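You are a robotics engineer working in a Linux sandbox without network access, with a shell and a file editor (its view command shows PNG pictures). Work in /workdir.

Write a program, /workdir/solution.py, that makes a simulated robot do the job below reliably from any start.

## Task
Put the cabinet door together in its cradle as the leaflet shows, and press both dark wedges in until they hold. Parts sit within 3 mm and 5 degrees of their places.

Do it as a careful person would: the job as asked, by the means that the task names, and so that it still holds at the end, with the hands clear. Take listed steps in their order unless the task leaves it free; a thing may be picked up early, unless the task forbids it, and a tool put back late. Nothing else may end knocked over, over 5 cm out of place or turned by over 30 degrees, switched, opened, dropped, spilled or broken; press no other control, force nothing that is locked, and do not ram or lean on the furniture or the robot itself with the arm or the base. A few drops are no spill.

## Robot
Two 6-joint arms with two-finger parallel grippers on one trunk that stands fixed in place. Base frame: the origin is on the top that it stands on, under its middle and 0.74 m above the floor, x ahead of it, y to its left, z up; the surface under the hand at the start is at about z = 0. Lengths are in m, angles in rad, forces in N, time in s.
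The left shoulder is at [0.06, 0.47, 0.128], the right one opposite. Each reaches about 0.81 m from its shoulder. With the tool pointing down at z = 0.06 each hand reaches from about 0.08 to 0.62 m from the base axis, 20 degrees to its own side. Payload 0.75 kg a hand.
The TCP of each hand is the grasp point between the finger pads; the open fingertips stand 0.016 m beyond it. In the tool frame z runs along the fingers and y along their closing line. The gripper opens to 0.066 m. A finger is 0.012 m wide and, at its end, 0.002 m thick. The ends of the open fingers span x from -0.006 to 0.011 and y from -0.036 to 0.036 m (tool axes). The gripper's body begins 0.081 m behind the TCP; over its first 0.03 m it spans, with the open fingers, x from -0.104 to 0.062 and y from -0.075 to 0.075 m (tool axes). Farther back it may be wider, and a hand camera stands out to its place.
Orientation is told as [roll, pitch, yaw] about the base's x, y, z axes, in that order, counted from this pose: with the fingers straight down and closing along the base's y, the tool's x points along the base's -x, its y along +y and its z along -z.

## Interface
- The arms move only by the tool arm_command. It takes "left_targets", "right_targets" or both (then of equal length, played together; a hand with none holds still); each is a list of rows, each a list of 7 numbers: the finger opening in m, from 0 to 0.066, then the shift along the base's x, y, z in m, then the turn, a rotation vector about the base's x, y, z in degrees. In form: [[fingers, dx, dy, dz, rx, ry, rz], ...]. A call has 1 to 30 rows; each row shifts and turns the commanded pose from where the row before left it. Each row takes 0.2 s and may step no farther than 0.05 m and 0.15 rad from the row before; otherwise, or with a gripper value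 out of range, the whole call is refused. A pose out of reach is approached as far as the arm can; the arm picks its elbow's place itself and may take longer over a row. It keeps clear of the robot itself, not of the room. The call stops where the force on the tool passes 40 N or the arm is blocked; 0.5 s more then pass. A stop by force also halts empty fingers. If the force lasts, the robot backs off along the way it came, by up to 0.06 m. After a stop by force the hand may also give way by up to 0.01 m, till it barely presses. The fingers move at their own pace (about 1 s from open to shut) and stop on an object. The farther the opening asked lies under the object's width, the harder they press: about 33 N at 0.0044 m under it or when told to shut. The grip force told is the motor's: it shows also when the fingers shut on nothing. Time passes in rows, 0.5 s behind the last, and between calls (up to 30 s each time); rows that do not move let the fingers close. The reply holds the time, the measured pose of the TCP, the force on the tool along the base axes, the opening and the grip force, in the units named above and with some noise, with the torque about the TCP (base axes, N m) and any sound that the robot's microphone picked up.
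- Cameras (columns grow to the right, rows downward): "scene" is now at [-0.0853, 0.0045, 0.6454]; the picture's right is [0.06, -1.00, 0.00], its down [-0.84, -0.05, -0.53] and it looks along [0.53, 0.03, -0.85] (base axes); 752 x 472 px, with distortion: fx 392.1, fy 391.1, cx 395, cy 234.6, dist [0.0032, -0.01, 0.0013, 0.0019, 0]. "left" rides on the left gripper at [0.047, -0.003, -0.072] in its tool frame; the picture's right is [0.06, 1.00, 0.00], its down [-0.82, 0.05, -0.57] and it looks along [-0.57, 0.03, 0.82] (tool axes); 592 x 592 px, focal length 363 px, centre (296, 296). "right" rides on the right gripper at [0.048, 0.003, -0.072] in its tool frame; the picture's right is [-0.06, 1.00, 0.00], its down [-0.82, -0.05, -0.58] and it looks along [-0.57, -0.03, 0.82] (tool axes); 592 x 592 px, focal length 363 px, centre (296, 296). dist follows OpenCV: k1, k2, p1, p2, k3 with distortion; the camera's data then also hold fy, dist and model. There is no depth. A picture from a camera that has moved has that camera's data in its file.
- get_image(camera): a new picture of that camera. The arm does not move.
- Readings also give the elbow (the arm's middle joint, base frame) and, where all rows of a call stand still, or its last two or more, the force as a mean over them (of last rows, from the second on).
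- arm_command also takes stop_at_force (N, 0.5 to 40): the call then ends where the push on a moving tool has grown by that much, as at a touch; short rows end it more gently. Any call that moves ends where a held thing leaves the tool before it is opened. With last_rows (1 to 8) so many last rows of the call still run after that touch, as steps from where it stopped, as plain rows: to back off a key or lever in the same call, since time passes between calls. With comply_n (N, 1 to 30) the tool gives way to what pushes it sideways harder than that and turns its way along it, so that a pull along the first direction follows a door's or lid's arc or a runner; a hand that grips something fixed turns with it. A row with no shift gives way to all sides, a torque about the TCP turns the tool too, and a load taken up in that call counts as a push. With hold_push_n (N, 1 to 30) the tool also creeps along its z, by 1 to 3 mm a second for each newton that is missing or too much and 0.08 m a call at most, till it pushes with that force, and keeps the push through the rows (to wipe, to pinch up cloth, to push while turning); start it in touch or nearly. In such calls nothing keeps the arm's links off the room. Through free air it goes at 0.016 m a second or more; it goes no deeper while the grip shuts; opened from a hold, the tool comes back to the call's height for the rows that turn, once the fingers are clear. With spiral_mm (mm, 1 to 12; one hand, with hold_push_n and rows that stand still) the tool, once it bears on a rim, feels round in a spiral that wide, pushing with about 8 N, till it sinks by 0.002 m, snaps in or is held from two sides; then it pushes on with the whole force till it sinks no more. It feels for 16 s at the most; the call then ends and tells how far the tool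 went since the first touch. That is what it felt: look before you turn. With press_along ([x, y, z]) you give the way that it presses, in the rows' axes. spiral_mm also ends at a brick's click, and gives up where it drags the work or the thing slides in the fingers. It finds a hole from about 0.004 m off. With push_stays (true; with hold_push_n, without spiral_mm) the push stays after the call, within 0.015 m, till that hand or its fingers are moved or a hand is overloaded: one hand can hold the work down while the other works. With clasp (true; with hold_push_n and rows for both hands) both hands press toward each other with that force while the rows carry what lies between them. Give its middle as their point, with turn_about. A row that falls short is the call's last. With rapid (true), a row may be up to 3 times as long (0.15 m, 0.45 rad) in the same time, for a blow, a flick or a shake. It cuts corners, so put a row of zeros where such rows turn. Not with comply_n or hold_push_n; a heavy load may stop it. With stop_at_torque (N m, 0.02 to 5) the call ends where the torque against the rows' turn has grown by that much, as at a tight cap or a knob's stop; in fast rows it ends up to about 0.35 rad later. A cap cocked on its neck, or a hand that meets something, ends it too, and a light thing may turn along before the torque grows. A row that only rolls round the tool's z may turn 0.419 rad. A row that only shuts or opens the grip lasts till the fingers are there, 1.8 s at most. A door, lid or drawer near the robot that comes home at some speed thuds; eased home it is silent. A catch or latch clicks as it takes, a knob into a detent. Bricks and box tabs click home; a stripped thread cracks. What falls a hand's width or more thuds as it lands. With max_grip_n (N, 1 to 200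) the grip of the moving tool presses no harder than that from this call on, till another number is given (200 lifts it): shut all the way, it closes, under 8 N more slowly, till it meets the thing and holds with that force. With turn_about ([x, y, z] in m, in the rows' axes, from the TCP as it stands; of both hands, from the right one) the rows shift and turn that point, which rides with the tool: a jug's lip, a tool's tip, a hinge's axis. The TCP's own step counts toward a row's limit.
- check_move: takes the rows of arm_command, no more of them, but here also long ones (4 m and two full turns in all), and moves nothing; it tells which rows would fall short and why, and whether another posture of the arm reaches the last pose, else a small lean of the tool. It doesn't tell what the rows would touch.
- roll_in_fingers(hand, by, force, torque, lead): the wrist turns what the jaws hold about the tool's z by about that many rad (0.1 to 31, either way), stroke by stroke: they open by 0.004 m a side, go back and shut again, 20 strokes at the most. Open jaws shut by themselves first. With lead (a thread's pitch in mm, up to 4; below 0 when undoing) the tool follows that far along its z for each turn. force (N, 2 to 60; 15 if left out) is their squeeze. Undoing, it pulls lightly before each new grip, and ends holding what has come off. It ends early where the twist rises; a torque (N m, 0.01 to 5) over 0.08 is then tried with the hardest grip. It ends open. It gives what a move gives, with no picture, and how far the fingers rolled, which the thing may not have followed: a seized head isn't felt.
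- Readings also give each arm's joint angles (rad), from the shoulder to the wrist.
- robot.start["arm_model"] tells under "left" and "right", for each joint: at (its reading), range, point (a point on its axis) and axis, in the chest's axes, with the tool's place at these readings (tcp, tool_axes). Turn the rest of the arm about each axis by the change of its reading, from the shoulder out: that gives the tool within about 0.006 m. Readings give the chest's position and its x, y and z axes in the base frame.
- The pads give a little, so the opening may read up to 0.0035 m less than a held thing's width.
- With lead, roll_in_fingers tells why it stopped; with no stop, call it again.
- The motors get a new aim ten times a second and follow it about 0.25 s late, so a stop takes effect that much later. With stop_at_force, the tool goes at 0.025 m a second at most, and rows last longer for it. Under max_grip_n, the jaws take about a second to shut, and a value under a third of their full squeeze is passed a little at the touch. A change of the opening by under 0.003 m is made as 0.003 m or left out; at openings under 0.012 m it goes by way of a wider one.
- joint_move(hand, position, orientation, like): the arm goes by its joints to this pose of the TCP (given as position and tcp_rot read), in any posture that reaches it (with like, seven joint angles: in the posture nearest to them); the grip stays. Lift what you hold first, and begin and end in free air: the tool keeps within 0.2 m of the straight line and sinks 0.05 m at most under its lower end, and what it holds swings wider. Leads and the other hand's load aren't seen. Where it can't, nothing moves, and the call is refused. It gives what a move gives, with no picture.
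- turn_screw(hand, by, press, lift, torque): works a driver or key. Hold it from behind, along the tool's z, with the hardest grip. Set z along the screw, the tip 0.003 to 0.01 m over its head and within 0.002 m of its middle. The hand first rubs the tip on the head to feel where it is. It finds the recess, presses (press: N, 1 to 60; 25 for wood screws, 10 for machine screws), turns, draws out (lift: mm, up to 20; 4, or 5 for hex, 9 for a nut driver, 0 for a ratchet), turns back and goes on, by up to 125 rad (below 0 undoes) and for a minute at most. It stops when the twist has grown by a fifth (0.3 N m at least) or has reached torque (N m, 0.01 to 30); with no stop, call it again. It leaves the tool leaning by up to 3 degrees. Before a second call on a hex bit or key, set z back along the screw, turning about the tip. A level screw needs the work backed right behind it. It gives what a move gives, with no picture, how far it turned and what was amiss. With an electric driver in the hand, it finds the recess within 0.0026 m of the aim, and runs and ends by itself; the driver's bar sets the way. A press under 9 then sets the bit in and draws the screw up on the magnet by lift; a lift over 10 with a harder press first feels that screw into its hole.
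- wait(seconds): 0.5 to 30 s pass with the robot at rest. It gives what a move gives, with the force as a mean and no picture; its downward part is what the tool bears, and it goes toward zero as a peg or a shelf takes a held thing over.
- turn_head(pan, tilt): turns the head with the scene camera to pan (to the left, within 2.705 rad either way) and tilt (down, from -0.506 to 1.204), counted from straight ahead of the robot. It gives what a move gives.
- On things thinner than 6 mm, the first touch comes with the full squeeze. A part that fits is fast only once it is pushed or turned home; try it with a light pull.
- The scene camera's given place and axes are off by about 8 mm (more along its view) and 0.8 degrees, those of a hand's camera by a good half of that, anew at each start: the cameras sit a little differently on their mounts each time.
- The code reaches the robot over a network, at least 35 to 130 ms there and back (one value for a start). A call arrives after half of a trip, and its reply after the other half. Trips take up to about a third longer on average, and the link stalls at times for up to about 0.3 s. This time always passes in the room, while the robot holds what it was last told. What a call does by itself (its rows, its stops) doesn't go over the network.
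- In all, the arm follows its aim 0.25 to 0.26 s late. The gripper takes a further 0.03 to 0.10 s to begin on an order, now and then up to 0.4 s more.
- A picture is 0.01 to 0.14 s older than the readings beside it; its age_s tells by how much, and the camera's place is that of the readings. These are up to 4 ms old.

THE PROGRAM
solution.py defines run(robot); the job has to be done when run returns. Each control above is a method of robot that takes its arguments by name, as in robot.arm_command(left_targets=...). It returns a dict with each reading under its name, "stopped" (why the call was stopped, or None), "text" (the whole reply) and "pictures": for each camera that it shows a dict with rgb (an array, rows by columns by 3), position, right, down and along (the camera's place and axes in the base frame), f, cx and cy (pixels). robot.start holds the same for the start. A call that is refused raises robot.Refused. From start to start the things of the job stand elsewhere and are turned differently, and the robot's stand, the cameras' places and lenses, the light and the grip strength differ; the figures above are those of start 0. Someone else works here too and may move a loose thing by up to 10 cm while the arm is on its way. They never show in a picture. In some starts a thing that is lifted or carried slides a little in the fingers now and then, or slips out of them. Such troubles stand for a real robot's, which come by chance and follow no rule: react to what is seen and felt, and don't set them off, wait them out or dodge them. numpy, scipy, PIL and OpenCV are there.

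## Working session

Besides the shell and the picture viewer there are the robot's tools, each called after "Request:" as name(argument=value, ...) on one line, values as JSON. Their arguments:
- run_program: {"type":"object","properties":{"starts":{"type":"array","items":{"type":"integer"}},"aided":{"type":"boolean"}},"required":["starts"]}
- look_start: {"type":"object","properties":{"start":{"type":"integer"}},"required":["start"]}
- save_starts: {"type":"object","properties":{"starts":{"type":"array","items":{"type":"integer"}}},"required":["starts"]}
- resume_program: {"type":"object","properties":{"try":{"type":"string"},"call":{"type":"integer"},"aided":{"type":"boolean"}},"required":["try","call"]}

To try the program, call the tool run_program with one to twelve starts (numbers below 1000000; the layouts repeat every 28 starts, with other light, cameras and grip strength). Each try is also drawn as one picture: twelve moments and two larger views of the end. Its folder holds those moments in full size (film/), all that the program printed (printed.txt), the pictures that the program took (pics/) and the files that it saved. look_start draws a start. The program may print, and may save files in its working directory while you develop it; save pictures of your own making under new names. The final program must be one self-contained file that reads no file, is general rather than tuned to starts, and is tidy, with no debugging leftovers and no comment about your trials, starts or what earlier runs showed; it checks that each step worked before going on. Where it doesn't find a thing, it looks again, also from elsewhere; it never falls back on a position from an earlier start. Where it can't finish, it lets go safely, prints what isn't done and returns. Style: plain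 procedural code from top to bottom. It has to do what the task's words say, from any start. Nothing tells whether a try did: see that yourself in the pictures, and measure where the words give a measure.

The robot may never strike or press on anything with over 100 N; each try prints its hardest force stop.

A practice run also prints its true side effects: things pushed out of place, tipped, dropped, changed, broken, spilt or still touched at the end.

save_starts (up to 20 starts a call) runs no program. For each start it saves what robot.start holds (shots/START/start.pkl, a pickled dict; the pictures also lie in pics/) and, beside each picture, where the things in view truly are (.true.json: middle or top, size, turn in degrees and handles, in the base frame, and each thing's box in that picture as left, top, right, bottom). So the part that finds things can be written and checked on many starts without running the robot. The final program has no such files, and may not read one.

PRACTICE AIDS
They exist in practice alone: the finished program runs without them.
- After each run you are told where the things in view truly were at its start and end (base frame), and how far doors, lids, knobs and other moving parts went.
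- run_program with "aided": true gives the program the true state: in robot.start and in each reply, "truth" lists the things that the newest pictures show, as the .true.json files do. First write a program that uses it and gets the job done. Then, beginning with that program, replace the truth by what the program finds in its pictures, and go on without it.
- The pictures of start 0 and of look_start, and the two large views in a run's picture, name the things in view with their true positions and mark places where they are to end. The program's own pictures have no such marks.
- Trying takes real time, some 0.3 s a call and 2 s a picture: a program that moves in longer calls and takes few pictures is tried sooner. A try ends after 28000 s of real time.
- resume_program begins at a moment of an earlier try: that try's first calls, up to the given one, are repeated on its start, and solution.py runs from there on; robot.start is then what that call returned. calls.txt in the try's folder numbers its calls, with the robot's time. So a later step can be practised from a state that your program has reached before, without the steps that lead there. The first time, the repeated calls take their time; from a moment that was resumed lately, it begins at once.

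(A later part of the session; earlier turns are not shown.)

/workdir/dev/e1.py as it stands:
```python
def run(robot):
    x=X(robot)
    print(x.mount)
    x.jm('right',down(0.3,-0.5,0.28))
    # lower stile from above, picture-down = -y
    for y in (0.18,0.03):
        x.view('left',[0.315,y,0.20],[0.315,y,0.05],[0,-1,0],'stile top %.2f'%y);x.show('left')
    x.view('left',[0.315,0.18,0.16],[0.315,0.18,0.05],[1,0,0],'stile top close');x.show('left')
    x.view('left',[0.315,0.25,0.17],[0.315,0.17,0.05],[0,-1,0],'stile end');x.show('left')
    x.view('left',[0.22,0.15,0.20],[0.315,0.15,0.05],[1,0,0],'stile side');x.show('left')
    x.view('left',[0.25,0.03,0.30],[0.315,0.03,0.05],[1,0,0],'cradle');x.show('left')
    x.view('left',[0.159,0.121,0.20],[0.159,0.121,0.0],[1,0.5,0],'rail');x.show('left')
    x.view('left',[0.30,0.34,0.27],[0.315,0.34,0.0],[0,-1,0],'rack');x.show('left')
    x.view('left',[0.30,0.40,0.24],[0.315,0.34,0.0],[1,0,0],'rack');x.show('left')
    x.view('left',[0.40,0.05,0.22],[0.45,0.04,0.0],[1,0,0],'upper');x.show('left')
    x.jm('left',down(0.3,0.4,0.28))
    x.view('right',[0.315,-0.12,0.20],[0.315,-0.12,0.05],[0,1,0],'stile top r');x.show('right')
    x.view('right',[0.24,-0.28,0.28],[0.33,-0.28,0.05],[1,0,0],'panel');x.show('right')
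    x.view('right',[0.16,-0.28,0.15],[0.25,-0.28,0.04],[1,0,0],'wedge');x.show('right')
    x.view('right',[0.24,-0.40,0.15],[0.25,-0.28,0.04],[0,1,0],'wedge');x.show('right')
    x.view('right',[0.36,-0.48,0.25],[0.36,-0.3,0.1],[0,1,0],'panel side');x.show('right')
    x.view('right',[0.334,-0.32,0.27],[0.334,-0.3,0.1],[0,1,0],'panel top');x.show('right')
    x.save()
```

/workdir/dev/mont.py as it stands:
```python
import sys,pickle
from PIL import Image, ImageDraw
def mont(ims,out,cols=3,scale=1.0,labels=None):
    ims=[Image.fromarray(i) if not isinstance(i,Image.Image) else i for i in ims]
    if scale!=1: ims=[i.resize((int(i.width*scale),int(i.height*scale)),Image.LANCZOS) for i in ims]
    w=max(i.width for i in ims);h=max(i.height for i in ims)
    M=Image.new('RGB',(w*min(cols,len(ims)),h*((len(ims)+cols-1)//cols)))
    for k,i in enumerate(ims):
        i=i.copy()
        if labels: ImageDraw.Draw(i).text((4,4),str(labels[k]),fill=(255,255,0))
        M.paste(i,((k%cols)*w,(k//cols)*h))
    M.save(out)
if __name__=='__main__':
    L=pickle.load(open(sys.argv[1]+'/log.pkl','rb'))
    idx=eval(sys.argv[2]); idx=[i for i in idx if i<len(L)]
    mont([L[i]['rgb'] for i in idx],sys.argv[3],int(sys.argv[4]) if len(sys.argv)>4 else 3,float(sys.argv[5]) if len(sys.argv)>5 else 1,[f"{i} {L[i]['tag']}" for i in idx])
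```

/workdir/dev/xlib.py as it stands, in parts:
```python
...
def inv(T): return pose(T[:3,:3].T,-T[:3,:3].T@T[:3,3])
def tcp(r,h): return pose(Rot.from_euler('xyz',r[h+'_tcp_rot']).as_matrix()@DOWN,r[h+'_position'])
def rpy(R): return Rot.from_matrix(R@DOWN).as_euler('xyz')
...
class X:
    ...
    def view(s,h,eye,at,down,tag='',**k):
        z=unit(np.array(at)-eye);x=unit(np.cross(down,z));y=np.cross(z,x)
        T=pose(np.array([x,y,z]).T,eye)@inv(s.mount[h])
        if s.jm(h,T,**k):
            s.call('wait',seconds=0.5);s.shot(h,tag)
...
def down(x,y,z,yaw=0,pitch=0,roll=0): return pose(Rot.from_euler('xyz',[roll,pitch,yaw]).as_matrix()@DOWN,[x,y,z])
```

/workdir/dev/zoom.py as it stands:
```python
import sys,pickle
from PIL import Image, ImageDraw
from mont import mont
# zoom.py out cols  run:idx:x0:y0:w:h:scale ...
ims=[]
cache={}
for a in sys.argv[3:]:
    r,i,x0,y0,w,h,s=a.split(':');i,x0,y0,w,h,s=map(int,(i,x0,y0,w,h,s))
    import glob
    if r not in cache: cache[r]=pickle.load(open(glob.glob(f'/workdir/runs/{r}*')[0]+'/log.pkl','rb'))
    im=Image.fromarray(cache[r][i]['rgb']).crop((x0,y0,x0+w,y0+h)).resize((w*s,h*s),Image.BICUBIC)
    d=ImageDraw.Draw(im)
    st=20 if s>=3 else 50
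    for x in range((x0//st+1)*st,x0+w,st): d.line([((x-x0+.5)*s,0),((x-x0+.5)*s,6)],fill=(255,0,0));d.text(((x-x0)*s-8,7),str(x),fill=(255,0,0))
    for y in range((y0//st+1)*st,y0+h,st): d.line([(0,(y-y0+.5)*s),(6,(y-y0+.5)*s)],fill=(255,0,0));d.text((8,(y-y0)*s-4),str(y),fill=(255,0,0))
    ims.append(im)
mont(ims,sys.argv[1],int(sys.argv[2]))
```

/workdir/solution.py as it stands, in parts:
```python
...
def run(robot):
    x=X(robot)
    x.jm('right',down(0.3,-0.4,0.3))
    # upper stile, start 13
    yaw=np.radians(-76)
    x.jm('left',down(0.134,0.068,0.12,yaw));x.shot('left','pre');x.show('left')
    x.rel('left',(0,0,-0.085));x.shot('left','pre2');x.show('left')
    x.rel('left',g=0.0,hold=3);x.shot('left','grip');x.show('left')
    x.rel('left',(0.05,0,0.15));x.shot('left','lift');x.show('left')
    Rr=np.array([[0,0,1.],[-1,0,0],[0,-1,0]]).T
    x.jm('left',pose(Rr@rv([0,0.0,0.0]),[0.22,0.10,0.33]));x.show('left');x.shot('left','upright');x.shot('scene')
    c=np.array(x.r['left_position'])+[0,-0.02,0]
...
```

View /workdir/v/a.png

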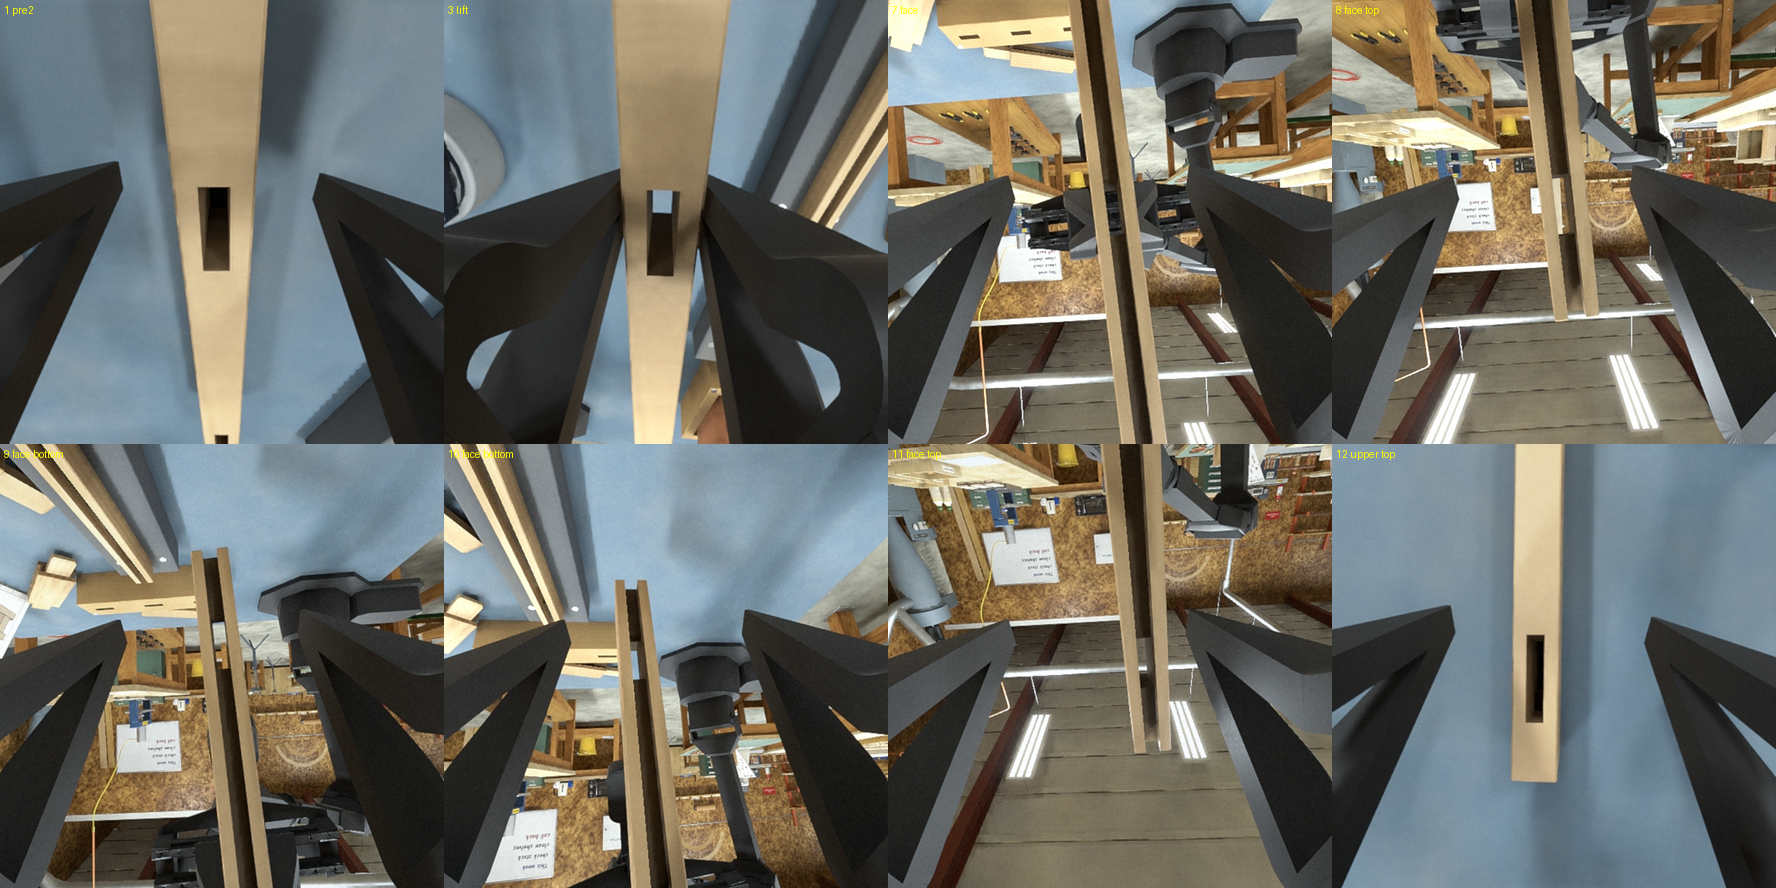

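View /workdir/v/b.png

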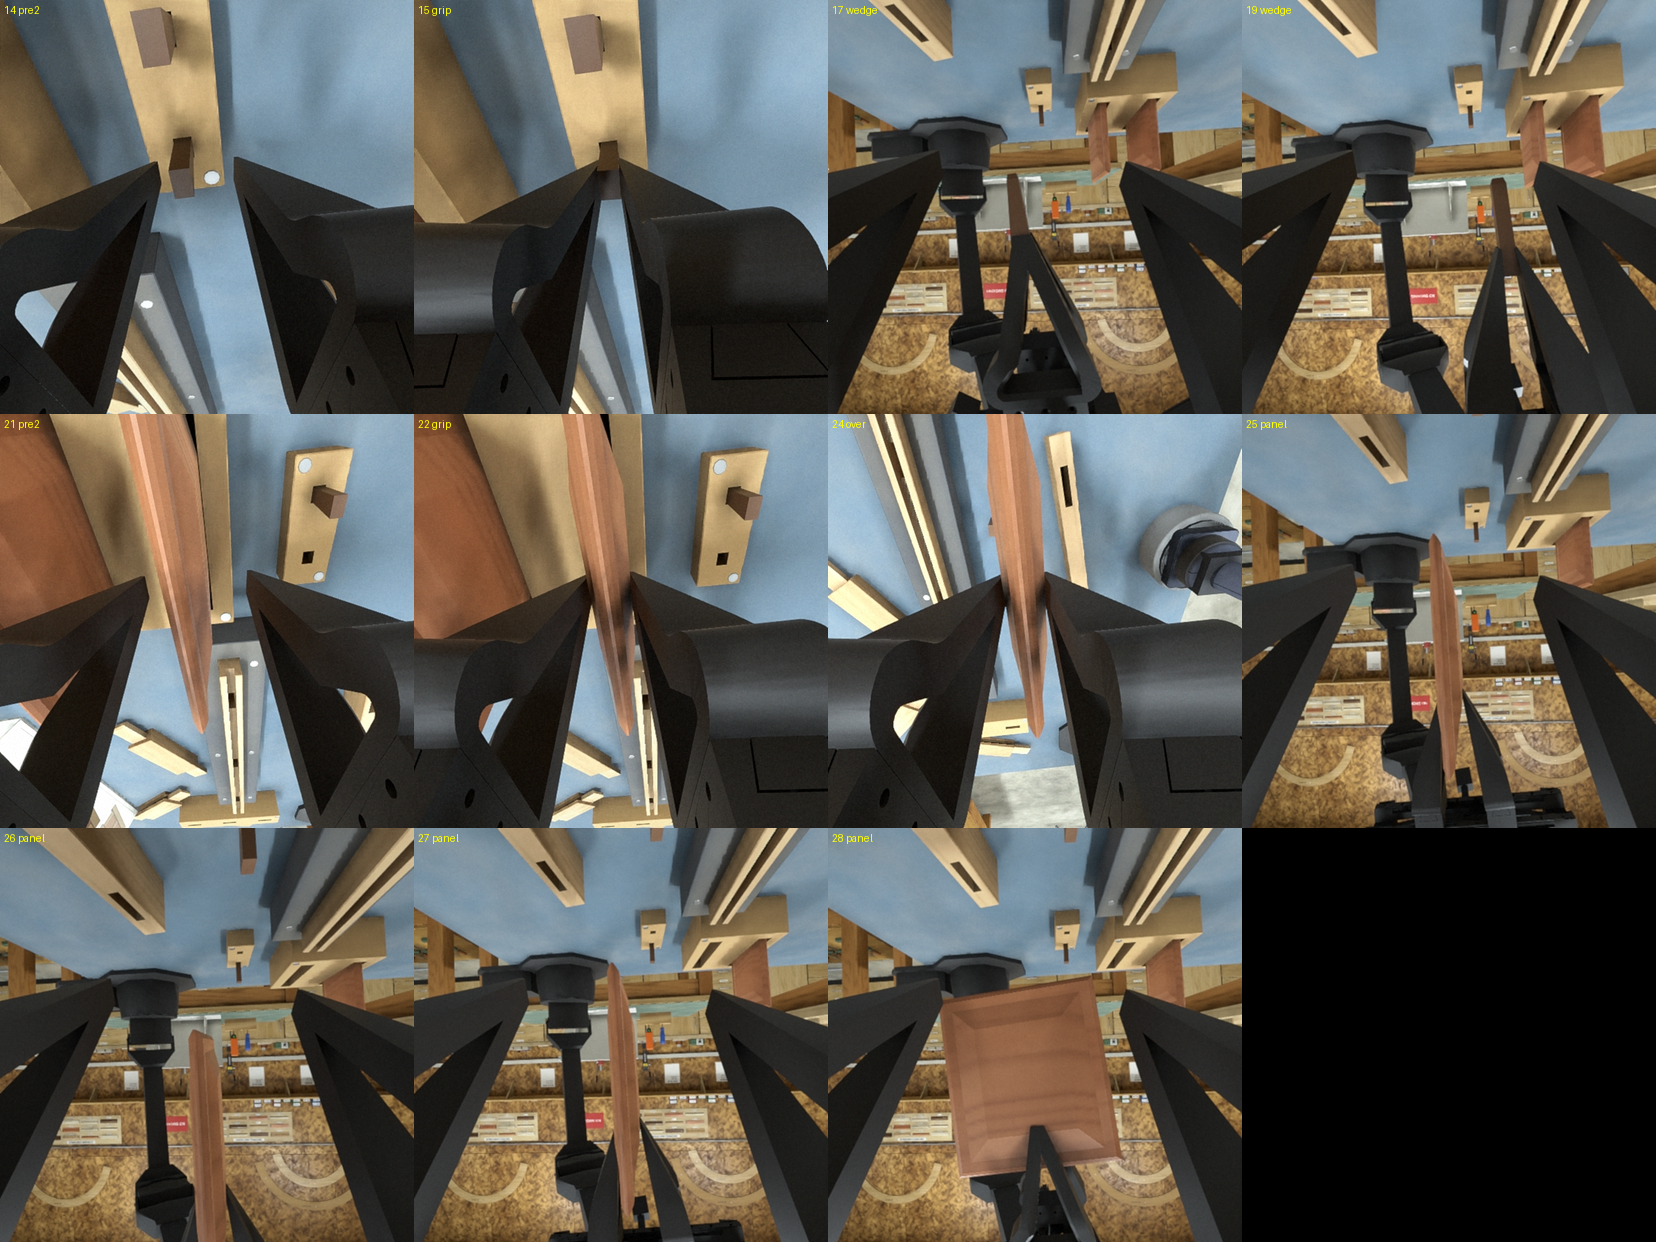

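```bash
cd /workdir
cat > dev/vis0.py <<'EOF'
import numpy as np, cv2
from scipy.spatial import ConvexHull
from scipy.spatial.transform import Rotation
from scipy.ndimage import gaussian_filter1d, maximum_filter1d
np.set_printoptions(precision=4,suppress=True,linewidth=200)
UNKNOWN,TABLE,GREY,WOOD,RED,BROWN,WHITE,ROBOT=range(8)
#            warmth low, high, brightness
LOOKS=np.array([[-1,1,0],[-.6,-.03,.62],[-.25,.05,.42],[.07,.7,.85],[.17,.9,.55],[.03,.9,.3],[-.15,.1,1.1],[-.25,.15,.15]])
def rotvec(v): return cv2.Rodrigues(np.asarray(v,float))[0]
def logrot(R): return Rotation.from_matrix(R).as_rotvec()
def pose(R=np.eye(3),p=(0,0,0)):
    T=np.eye(4);T[:3,:3]=R;T[:3,3]=p;return T
def inverse(T): return pose(T[:3,:3].T,-T[:3,:3].T@T[:3,3])
def apply(T,p): return np.asarray(p)@T[:3,:3].T+T[:3,3]
def nudged(T,d): return pose(rotvec(d[3:])@T[:3,:3],T[:3,3]+d[:3])
def difference(A,B): return np.r_[A[:3,3]-B[:3,3],logrot(A[:3,:3]@B[:3,:3].T)]
def box(x0,x1,y0,y1,z0,z1): return np.array([[x,y,z] for x in(x0,x1) for y in(y0,y1) for z in(z0,z1)],float)
def hull_planes(v):
    eq=ConvexHull(v).equations
    return eq[np.unique(np.round(eq,5)+0.0,axis=0,return_index=True)[1]]
def make_shape(solids,material,dots=(),spacing=0.002):
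    planes=[hull_planes(v) for v in solids]
    F=max(map(len,planes))
    P=np.array([np.vstack([p]+[p[:1]]*(F-len(p))) for p in planes])
    pts,dirs,ids=[],[],[]
    for s,(v,pl) in enumerate(zip(solids,planes)):
        on=np.abs(v@pl[:,:3].T+pl[:,3])<1e-6
        for i in range(len(v)):
            for j in range(i):
                L=np.linalg.norm(v[i]-v[j])
                if (on[i]&on[j]).sum()>=2 and L>0.003:
                    n=max(2,int(round(min(L/spacing,np.sqrt(L*0.03)/spacing))))
                    t=(0.0008+(L-0.0016)*(np.arange(n)+.5)/n)/L
                    pts.append(v[j]+t[:,None]*(v[i]-v[j]));dirs.append(np.tile((v[i]-v[j])/L,(n,1)))
                    ids+= [(s,j,i,a) for a in t]
    pts,dirs,ids=np.vstack(pts),np.vstack(dirs),np.array(ids)
    a=np.cross(dirs,[.53,.31,.79]);a/=np.linalg.norm(a,axis=1)[:,None];b=np.cross(dirs,a)
    inside=np.zeros(len(pts))
    for t in (np.arange(48)+.37)*np.pi/24:
        q=pts+1e-4*(np.cos(t)*a+np.sin(t)*b)
        inside+=((np.einsum('sfk,pk->psf',P[:,:,:3],q)+P[:,:,3]).max(2)<0).any(1)
    keep=(np.abs(inside-24)>1.5)&(inside<47)
    pts,dirs,ids=pts[keep],dirs[keep],ids[keep]
    for k,(c,r) in enumerate(dots):
        t=np.arange(10)*np.pi/5
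        pts=np.vstack([pts,np.array(c)+r*np.c_[np.cos(t),np.sin(t),0*t]]);dirs=np.vstack([dirs,np.c_[-np.sin(t),np.cos(t),0*t]])
        ids=np.vstack([ids,[(-1,k,0,x) for x in t]])
    allv=np.vstack(solids)
    return dict(planes=P,points=pts,dirs=dirs,ids=ids,low=allv.min(0),high=allv.max(0),material=material,dots=dots)
def cast(things,eye,rays):
    depth=np.where(rays[:,2]<-1e-6,-eye[2]/np.minimum(rays[:,2],-1e-6),9.)
    hit=eye+rays*depth[:,None]
    material=np.where((depth<5)&(hit[:,0]>-0.03)&(hit[:,0]<0.62)&(np.abs(hit[:,1])<0.58),TABLE,UNKNOWN)
    normal=np.tile([0,0,1.],(len(rays),1));who=np.full(len(rays),-1)
    for k,(shape,T) in enumerate(things):
        o=(eye-T[:3,3])@T[:3,:3];d=rays@T[:3,:3]
        with np.errstate(divide='ignore',invalid='ignore'):
            t0,t1=(shape['low']-o)/d,(shape['high']-o)/d
            near,far=np.minimum(t0,t1).max(1),np.maximum(t0,t1).min(1)
            i=np.nonzero((near<=far)&(far>0)&(near<depth))[0]
            if not len(i): continue
            P=shape['planes'];slope=(d[i]@P[:,:,:3].reshape(-1,3).T).reshape(len(i),*P.shape[:2])
            slope[np.abs(slope)<1e-12]=1e-12
            t=-(P[:,:,:3]@o+P[:,:,3])/slope
        enter=np.where(slope<0,t,-9);face=enter.argmax(2);enter=enter.max(2)
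        enter[(enter>np.where(slope>0,t,9).min(2))|(enter<=0)]=99
        s=enter.argmin(1);r=np.arange(len(i));t=enter[r,s];ok=t<depth[i]
        i,s,r,t=i[ok],s[ok],r[ok],t[ok]
        depth[i]=t;material[i]=shape['material'];who[i]=k
        normal[i]=P[s,face[r,s],:3]@T[:3,:3].T
        for c,rad in shape['dots']:
            material[i[np.linalg.norm(o+d[i]*t[:,None]-c,axis=1)<rad]]=WHITE
    return depth,material,normal,who
def prepare(p):
    rgb=p['rgb'];f=p['f'];c=np.array([p['cx'],p['cy']])-.5
    if 'dist' in p:
        K=np.array([[f,0,c[0]],[0,p['fy'],c[1]],[0,0,1]]);K2=K.copy();K2[1,1]=f
        m=cv2.initUndistortRectifyMap(K,np.array(p['dist'],float),None,K2,rgb.shape[1::-1],cv2.CV_32FC1)
        rgb=cv2.remap(rgb,*m,cv2.INTER_CUBIC,borderMode=cv2.BORDER_REPLICATE)
    u,_,vt=np.linalg.svd(np.array([p['right'],p['down'],p['along']]).T)
    return dict(rgb=rgb,image=cv2.GaussianBlur(rgb.astype(np.float32),(0,0),0.6),f=f,c=c,pose=pose(u@vt,p['position']),told=pose(u@vt,p['position']))
def project(view,pts):
    q=(pts-view['pose'][:3,3])@view['pose'][:3,:3]
    return q[...,:2]/np.maximum(q[...,2:],1e-4)*view['f']+view['c'],q[...,2]
def rays_of(view,uv): return np.c_[(uv-view['c'])/view['f'],np.ones(len(uv))]@view['pose'][:3,:3].T
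def edge_samples(view,things,which,gap=3.0):
    eye=view['pose'][:3,3];h,w=view['image'].shape[:2]
    X=np.vstack([apply(things[k][1],things[k][0]['points']) for k in which])
    D=np.vstack([things[k][0]['dirs']@things[k][1][:3,:3].T for k in which])
    owner=np.concatenate([np.full(len(things[k][0]['points']),k) for k in which])
    index=np.concatenate([np.arange(len(things[k][0]['points'])) for k in which])
    uv,z=project(view,X);t=project(view,X+1e-4*D)[0]-uv;L=np.linalg.norm(t,axis=1)
    share=L*20/gap
    ok=(z>0.02)&(uv>3).all(1)&(uv<[w-4,h-4]).all(1)&(L>0.15e-4*view['f']/np.maximum(z,.02))&((index*0.618034)%1<share)
    i=np.nonzero(ok)[0]
    i=i[cast(things,eye,rays_of(view,uv[i]))[0]>z[i]-4e-4]
    t=t[i]/L[i,None];n=np.c_[t[:,1],-t[:,0]]
    d,m,nor,who=cast(things,eye,rays_of(view,np.vstack([uv[i]-1.3*n,uv[i]+1.3*n])))
    d,m,nor=d.reshape(2,-1),m.reshape(2,-1),nor.reshape(2,-1,3)
    light=np.log((LOOKS[m,2]+.01)*(0.62+0.38*np.maximum(nor[...,2],-.5)))
    step=np.where((m!=UNKNOWN).all(0),light[1]-light[0],0)
    plain=(m[0]==m[1])&((nor[0]*nor[1]).sum(1)>0.98)
    k=~(plain&(np.abs(d[0]-d[1])<0.003+0.01*z[i]))
    return dict(X=X[i][k],uv=uv[i][k],n=n[k],owner=owner[i][k],index=index[i][k],sides=m[:,k],step=step[k],z=z[i][k])
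def profiles(view,s,reach):
    off=np.arange(-2*reach-4,2*reach+5)*0.5
    n=s['n'];t=np.c_[-n[:,1],n[:,0]];col=0
    base=s['uv'][:,None]+off[None,:,None]*n[:,None]
    for a in(-1.5,0,1.5):
        q=(base+a*t[:,None]).astype(np.float32)
        col=col+cv2.remap(view['image'],q[...,0],q[...,1],cv2.INTER_LINEAR,borderMode=cv2.BORDER_REPLICATE)/3
    lum=col.mean(2);warm=(col[...,0]-col[...,2])/(col[...,0]+col[...,2]+8)
    g=col[:,6:-2]-col[:,2:-6]
    raw=np.sqrt((g*g).mean(2))
    strength=raw/(np.maximum(lum[:,:-8],lum[:,8:])*0.7+45)
    value=strength/(strength+0.08)*np.clip(strength/0.04-.5,0,1)
    for side,sl in((0,np.s_[:,:-8]),(1,np.s_[:,8:])):
        lo,hi=LOOKS[s['sides'][side],:2].T[:,:,None]
        slack=3/(lum[sl]+3)
        value=value*np.clip(1-(np.maximum(lo-warm[sl],warm[sl]-hi)-slack*.3)/0.08,0.05,1)
    same=(s['sides'][0]==s['sides'][1])|(s['sides']==WHITE).any(0)
    wrong=(np.abs(s['step'])>0.25)[:,None]&(g.mean(2)*s['step'][:,None]<0)
    value=np.where(wrong,value*np.where(same,0.3,0.7)[:,None],value)
    peak=(raw[:,1:-1]>=raw[:,:-2])&(raw[:,1:-1]>raw[:,2:])
    fine=0.5*(raw[:,:-2]-raw[:,2:])/np.minimum(raw[:,:-2]-2*raw[:,1:-1]+raw[:,2:],-1e-6)
    return off[5:-5],value[:,1:-1]*peak,0.5*np.clip(fine,-.5,.5)
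def jacobian(view,s,centre):
    R=view['pose'][:3,:3];xy=(s['uv']-view['c'])/view['f']
    g=(np.c_[s['n'],-(s['n']*xy).sum(1)]*view['f']/s['z'][:,None])@R.T
    return np.c_[g,np.cross(s['X']-centre,g)]
def spread(value,width):
    k=int(3*width*2)+1;x=np.arange(-k,k+1)*.5
    out=np.zeros_like(value);P=np.pad(value,((0,0),(k,k)))
    w=np.exp(-.5*(x/width)**2)
    for j in range(2*k+1): np.maximum(out,P[:,j:j+value.shape[1]]*w[j],out=out)
    return out
def search(J,value,root,rng,count=1500):
    A=(J@root).astype(np.float32);mid=value.shape[1]//2;rows=np.arange(len(J))*value.shape[1]
    scale=np.sqrt((A*A).sum(1).mean());d=root.shape[1]
    x=np.vstack([np.zeros(d),rng.normal(size=(count,d))*rng.uniform(.5,1.3,(count,1))])
    H=A.T@A/len(A);width=max(scale/3,1.0)
    while True:
        v=spread(value,width).ravel()
        for _ in range(2):
            i=np.clip((x.astype(np.float32)@A.T*2+mid+.5).astype(np.int32),0,value.shape[1]-1)
            sc=v[i+rows].mean(1)-0.002*(x*x).sum(1)
            best=x[np.argsort(-sc)[:40]]
            C=np.linalg.cholesky(np.linalg.inv(H/(0.6*width)**2+4*np.eye(d)))
            x=np.vstack([best,np.repeat(best,12,0)+rng.normal(size=(480,d))@C.T*rng.uniform(.2,1,(480,1))])
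        if width<=1.0: return root@best[0],sc.max()
        width=max(width*0.65,1.0)
def matches(off,value,fine,width):
    w=value*np.exp(-.5*(off/width)**2);k=w.argmax(1);r=np.arange(len(k))
    return off[k]+fine[r,k],value[r,k]*(w[r,k]>0.01)
def locate(view,things,which,sig_p,sig_r,rng):
    prior=view['pose'].copy();root=np.diag([sig_p]*3+[sig_r]*3)
    for shrink in(1,.4):
        s=edge_samples(view,things,which,gap=8)
        if len(s['X'])<20: return 0
        J=-jacobian(view,s,view['pose'][:3,3])
        reach=int(min(90,3*np.sqrt(((J@root*shrink)**2).sum(1).mean())+4))
        off,value,fine=profiles(view,s,reach)
        d,sc=search(J,value,root*shrink,rng);view['pose']=nudged(view['pose'],d)
    for width in(3,2,1.2,1):
        s=edge_samples(view,things,which);J=-jacobian(view,s,view['pose'][:3,3])
        e,w=matches(*profiles(view,s,6),width)
        W=np.linalg.inv(root@root);d=np.zeros(6)
        for _ in range(4):
            ww=w/(1+((e-J@d)/(.5*width))**2)**2
            d=np.linalg.solve(J.T@(J*ww[:,None])+W,J.T@(ww*e)-W@difference(view['pose'],prior))
        view['pose']=nudged(view['pose'],d)
    return float(np.mean(w*(np.abs(e-J@d)<1)))
def overlay(view,things,which,scale=2):
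    s=edge_samples(view,things,which,gap=2);im=cv2.resize(view['rgb'],None,fx=scale,fy=scale,interpolation=cv2.INTER_CUBIC)
    if len(s['X']):
        e,w=matches(*profiles(view,s,4),1.5)
        for uv,a,b in zip(s['uv'],e,w):
            cv2.circle(im,tuple(int(round(x)) for x in (uv+.5)*scale-.5),1,(0,255,0) if b>.2 and abs(a)<.7 else (255,0,255),-1)
    return im
EOF
cat > dev/geo0.py <<'EOF'
from vis0 import *
import pickle,glob
G=dict(g=.004,gd=.009,mh=.0135,pitch=.15,cw=.035,cl=.22,ch=.035,dx=.024,dy=.19,dr=.004,
 rx=0.,ry=.31,rw=.11,rl=.025,rh=.05,rs=.08,rsl=.015,rsw=.0045,
 px=.051,py=-.33,pw=.054,pl=.073,ph=.055,psw=.009,psl=.062,
 wx=-.065,wy=-.31,ww=.017,wl=.042,wh=.022,
 body=.06,tw=.013,tt=.0037,tc=.0018,tl=.003,rg=.004,rgd=.009,rlen=.104,
 ug=.004,ugd=.009,umh=.0135,uo=.175,
 pt=.003,pc=.002,pcl=.003,ptw=.01,pbw=.028,
 w0=.0035,wt=.0035,wt0=.0035)
def slotted(x0,x1,y0,y1,z0,z1,xa,xb,slots,zs):
    out=[box(x0,xa,y0,y1,z0,z1),box(xb,x1,y0,y1,z0,z1)];e=[y0]+list(slots)+[y1]
    return out+[box(xa,xb,e[i],e[i+1],zs[0],zs[1]) for i in range(0,len(e),2)]
def swap(l,dx,dy): return [v[:,[1,0,2]]+[dx,dy,0] for v in l]
def solids(G):
    g=type('g',(),G);S={}
    m=[c+s*g.mh for c in(-g.pitch,0,g.pitch) for s in(-1,1)]
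    S['lower']=slotted(-.01,.01,-.2,.2,.012,.057,-g.g,g.g,m,(.012,.057-g.gd)),WOOD,()
    S['cradle']=[box(-g.cw,-.01,-g.cl,g.cl,0,g.ch),box(.01,g.cw,-g.cl,g.cl,0,g.ch),box(-.01,.01,.2,g.cl,0,g.ch),box(-.01,.01,-g.cl,-.2,0,g.ch),box(-.01,.01,-.2,.2,0,.012)],GREY,[((a*g.dx,b*g.dy,g.ch),g.dr) for a in(-1,1) for b in(-1,0,1)]
    S['rrack']=swap(slotted(-g.rl,g.rl,-g.rw,g.rw,0,g.rh,-g.rsw,g.rsw,[c+s*g.rsl for c in(-g.rs,0,g.rs) for s in(-1,1)],(0,g.rh)),g.rx,g.ry),WOOD,()
    S['prack']=swap(slotted(-g.pl,g.pl,-g.pw,g.pw,0,g.ph,-g.psl,g.psl,[c+s*g.psw for c in(-.032,.032) for s in(-1,1)],(0,g.ph)),g.px,g.py),WOOD,()
    S['wblock']=[box(g.wx-g.ww,g.wx+g.ww,g.wy-g.wl,g.wy+g.wl,0,g.wh)],WOOD,()
    ten=[np.vstack([box(-g.tt,g.tt,-g.tw,g.tw,s*g.body,s*(g.rlen-g.tl)),box(-g.tt+g.tc,g.tt-g.tc,-g.tw+g.tc,g.tw-g.tc,s*g.rlen,s*g.rlen)[::2]]) for s in(-1,1)]
    ch=[box(s*g.rg,s*.01,-.0225,.0225,-g.body,g.body) for s in(-1,1)]
    S['end']=ch+[box(-g.rg,g.rg,-.0225,.0225-g.rgd,-g.body,g.body)]+ten,WOOD,()
    S['mid']=ch+[box(-g.rg,g.rg,-.0225+g.rgd,.0225-g.rgd,-g.body,g.body)]+ten,WOOD,()
    S['upper']=slotted(-.01,.01,-.2,.2,-.0225,.0225,-g.ug,g.ug,[-g.uo,-g.pitch+g.umh,-g.umh,g.umh,g.pitch-g.umh,g.uo],(-.0225+g.ugd,.0225)),WOOD,()
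    a,b=.0605,.068
    S['panel']=[np.vstack([box(-g.pt,g.pt,-a+g.pcl,a-g.pcl,-b+g.pcl,b-g.pcl),box(-g.pt+g.pc,g.pt-g.pc,-a,a,-b,b)]),np.vstack([box(-g.pt,g.pt,-a+g.ptw,a-g.ptw,-b+g.ptw,b-g.ptw),box(-.008,.008,-a+g.pbw,a-g.pbw,-b+g.pbw,b-g.pbw)])],RED,()
    S['wedge']=[np.vstack([box(-g.wt,g.wt,-.006,.006,.024,.024)[::2],box(-g.wt0,g.wt0,-g.w0,g.w0,-.024,-.024)[::2]])],BROWN,()
    return S
def shapes(G): return {k:make_shape(*v) for k,v in solids(G).items()}
def load(r): return pickle.load(open(glob.glob(f'/workdir/runs/{r}*')[0]+'/log.pkl','rb'))
RAILFRAME=np.array([[0,1,0],[-1,0,0],[0,0,1.]]).T   # my part frame: x thickness, y width, z length
def truth_things(truth,SH,cradle=None):
    low=[t for t in truth if t['name']=='lower stile']
    c=cradle if cradle is not None else low[0]['centre']
    C=pose(p=(c[0],c[1],0));th={k:(SH[k],C) for k in('lower','cradle','rrack','prack','wblock')}
    for i,t in enumerate(truth):
        R=rotvec([0,0,np.radians(t['yaw']-90)])@rotvec([0,np.radians(t['tilt'] if t['tilt']>5 else 0),0])
        k={'upper stile':'upper','end rail':'mid','middle rail':'mid','raised panel':'panel','dark wedge':'wedge'}.get(t['name'])
        if k: th[k+str(i)]=(SH[k],pose(R,t['centre']))
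    return th
if __name__=='__main__':
    from mont import mont
    import time
    SH=shapes(G);print({k:len(v['points']) for k,v in SH.items()})
    L=load('005');rng=np.random.default_rng(0);ims=[]
    import json
    truth=json.load(open('/workdir/shots/1/pics/000_scene.true.json'))['things']
    th=list(truth_things(truth,SH).values())
    for p in L:
        v=prepare(p);t=time.time()
        sc=locate(v,th,range(len(th)),.008,.04,rng)
        d=difference(v['pose'],v['told']);print(p['tag'],round(sc,2),d[:3]*1000,np.degrees(d[3:]),time.time()-t)
        ims.append(overlay(v,th,range(len(th)),1))
    mont([ims[i] for i in(0,4,6,7,8,9,10,11,13)],'/workdir/v/a.png',3)
EOF
cd dev; python3 geo0.py
```

```text
{'lower': 904, 'cradle': 788, 'rrack': 688, 'prack': 800, 'wblock': 208, 'end': 712, 'mid': 844, 'upper': 896, 'panel': 1020, 'wedge': 112}
stile top 0.18 0.33 [-1.691  -5.3827  5.1447] [ 0.4249 -0.9654  1.4503] 0.2692708969116211
stile top close 0.34 [ 5.105  -2.9802  3.6324] [ 1.0446 -0.1336  0.8636] 0.17426562309265137
stile end 0.39 [-0.3427 -2.4904  5.9413] [0.5525 0.3999 1.1855] 0.2896413803100586
stile side 0.34 [ 3.3148 -3.7494  6.5336] [ 0.7892 -0.2846  1.2016] 0.24801182746887207
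cradle 0.41 [ 3.9356 -3.8434  4.5917] [ 1.3756 -0.6079  1.3852] 0.25585389137268066
rail 0.29 [ 5.8972 -3.8974  4.3942] [1.8345 0.1314 0.6868] 0.07751584053039551
rack 0.29 [-0.1747 -5.1139  5.9901] [ 0.5001 -0.561   1.5899] 0.21886682510375977
rack 0.22 [ 4.8902 -3.3046  6.3223] [1.3047 0.6017 0.9705] 0.2584412097930908
stile top r 0.44 [-2.5875  2.8401  3.0945] [-1.5636 -0.6263  1.8761] 0.14936518669128418
panel 0.26 [-7.6644  3.7578  2.6619] [-0.4731 -1.5937  1.3566] 0.2463061809539795
wedge 0.22 [-8.2148  1.2818  2.2588] [-0.401  -1.4568  2.1263] 0.20062851905822754
wedge 0.33 [-2.1479 -5.3202  6.3279] [-1.1145 -1.6163  1.8247] 0.26056981086730957
panel side 0.29 [ 5.5201 -3.2515  3.8356] [-1.2993  0.3545  1.7953] 0.32222819328308105
panel top 0.31 [5.4319 2.0509 8.0186] [-1.1233  0.8552  2.5142] 0.261444091796875
```

View /workdir/v/a.png

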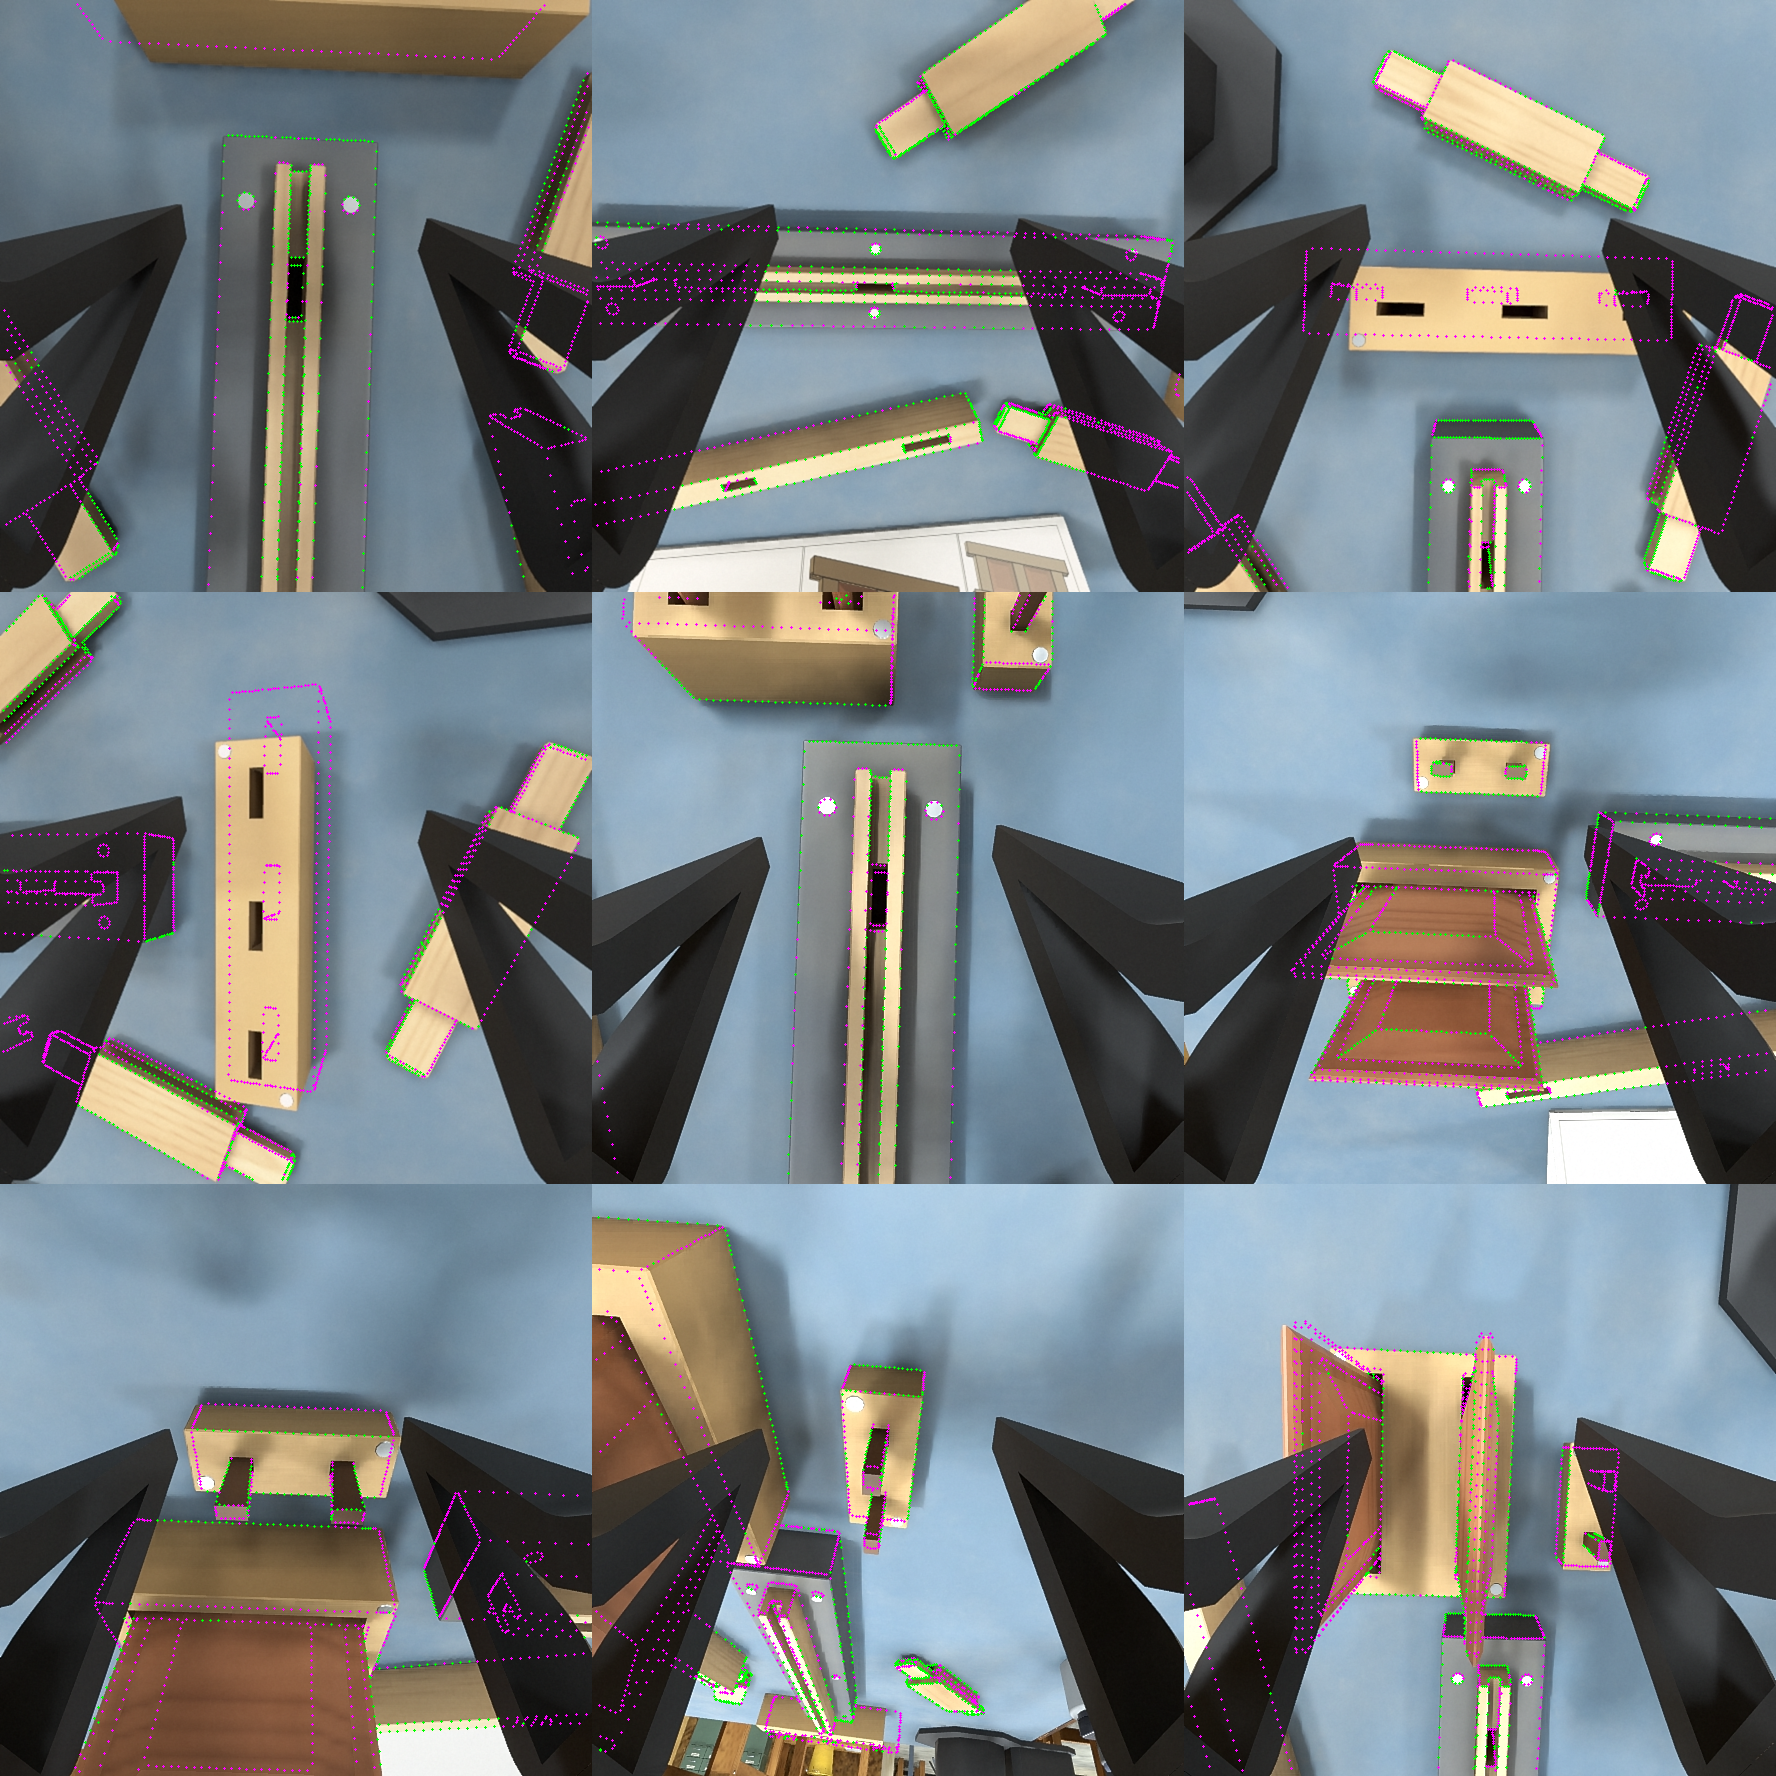

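```bash
cd /workdir/dev; cat > ba.py <<'EOF'
from geo0 import *
import json,sys
from mont import mont
G.update(rx=.02,ry=.30,wl=.044,wh=.024,ph=.052)
rng=np.random.default_rng(0)
SH=shapes(G)
views=[];objs={}
def add_run(r,start,idx,drop=()):
    L=load(r);truth=json.load(open(f'/workdir/shots/{start}/pics/000_scene.true.json'))['things']
    th=truth_things(truth,SH)
    names={}
    for k,(sh,T) in th.items():
        kind=[n for n in SH if SH[n] is sh][0]
        objs[r+k]=dict(kind=kind,T=T,free=k[-1].isdigit())
        names[k]=r+k
    for i in idx:
        v=prepare(L[i]);v['objs']=[n for k,n in names.items() if k not in drop];v['name']=f'{r}:{i}'
        v['ok']=locate(v,[(SH[objs[n]['kind']],objs[n]['T']) for n in v['objs']],range(len(v['objs'])),.008,.05,rng);views.append(v)
def add_held(r,i,kind,hand,inhand,sp=.015,sr=.08):
    p=load(r)[i];v=prepare(p)
    T=pose(Rotation.from_euler('xyz',p['r'][hand+'_tcp_rot']).as_matrix()@np.diag([-1,1,-1.]),p['r'][hand+'_position'])@inhand
    T[2,3]+=1;v['pose'][2,3]+=1
    n=f'{r}h{i}';objs[n]=dict(kind=kind,T=T,free=False);v['objs']=[n];v['name']=f'{r}:{i}'
    best=None;p0=v['pose'].copy()
    for t in range(10):
        v['pose']=p0.copy()
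        if t: v['pose']=nudged(p0,rng.normal(size=6)*np.r_[[sp*.5]*3,[sr*.3]*3])
        sc=locate(v,[(SH[kind],T)],[0],sp,sr,rng)
        if best is None or sc>best[0]: best=sc,v['pose']
    v['ok'],v['pose']=best;views.append(v)
add_run('005',1,range(12))
add_run('007',13,[0,12],drop=('upper0',));views.pop();views.pop()
add_run('007',13,[13,14]);add_run('007',13,[20,21],drop=('wedge6',))
RH=pose(np.array([[0,0,1.],[0,1,0],[-1,0,0]]).T,(0,0,.007))
for i in(6,7,8,10): add_held('006',i,'end','left',RH)
for i in(11,12,13,14): add_held('006',i,'end','left',RH@pose(rotvec([0,0,np.pi])))
UH=pose(np.array([[0,1,0.],[1,0,0],[0,0,-1]]).T,(0,0,.01))
for i in(8,9,10,11,0,1,3): add_held('007',i,'upper','left',UH if i>0 else UH@pose(p=(0,0,-.08)))
for i in(25,27,28,22): add_held('007',i,'panel','right',UH@pose(p=(0,0,-.04)))
for i in(17,18,19): add_held('007',i,'wedge','right',UH@pose(p=(0,0,-.014)),.015,.05)
pickle.dump((G,views,objs),open('/tmp/ba0.pkl','wb'))
print([(v['name'],round(v['ok'],2)) for v in views])
ims=[overlay(v,[(SH[objs[n]['kind']],objs[n]['T']) for n in v['objs']],range(len(v['objs'])),1)[100:480,130:460] for v in views[16:]]
mont(ims,'/workdir/v/a.png',6,1,[v['name'] for v in views[16:]])
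EOF
python3 ba.py
```

```text
[('005:0', 0.35), ('005:1', 0.32), ('005:2', 0.39), ('005:3', 0.34), ('005:4', 0.41), ('005:5', 0.28), ('005:6', 0.31), ('005:7', 0.27), ('005:8', 0.45), ('005:9', 0.27), ('005:10', 0.22), ('005:11', 0.36), ('007:13', 0.34), ('007:14', 0.19), ('007:20', 0.36), ('007:21', 0.32), ('006:6', 0.7), ('006:7', 0.6), ('006:8', 0.62), ('006:10', 0.48), ('006:11', 0.61), ('006:12', 0.57), ('006:13', 0.52), ('006:14', 0.59), ('007:8', 0.63), ('007:9', 0.75), ('007:10', 0.64), ('007:11', 0.64), ('007:0', 0.74), ('007:1', 0.63), ('007:3', 0.65), ('007:25', 0.43), ('007:27', 0.43), ('007:28', 0.3), ('007:22', 0.25), ('007:17', 0.53), ('007:18', 0.46), ('007:19', 0.47)]
```

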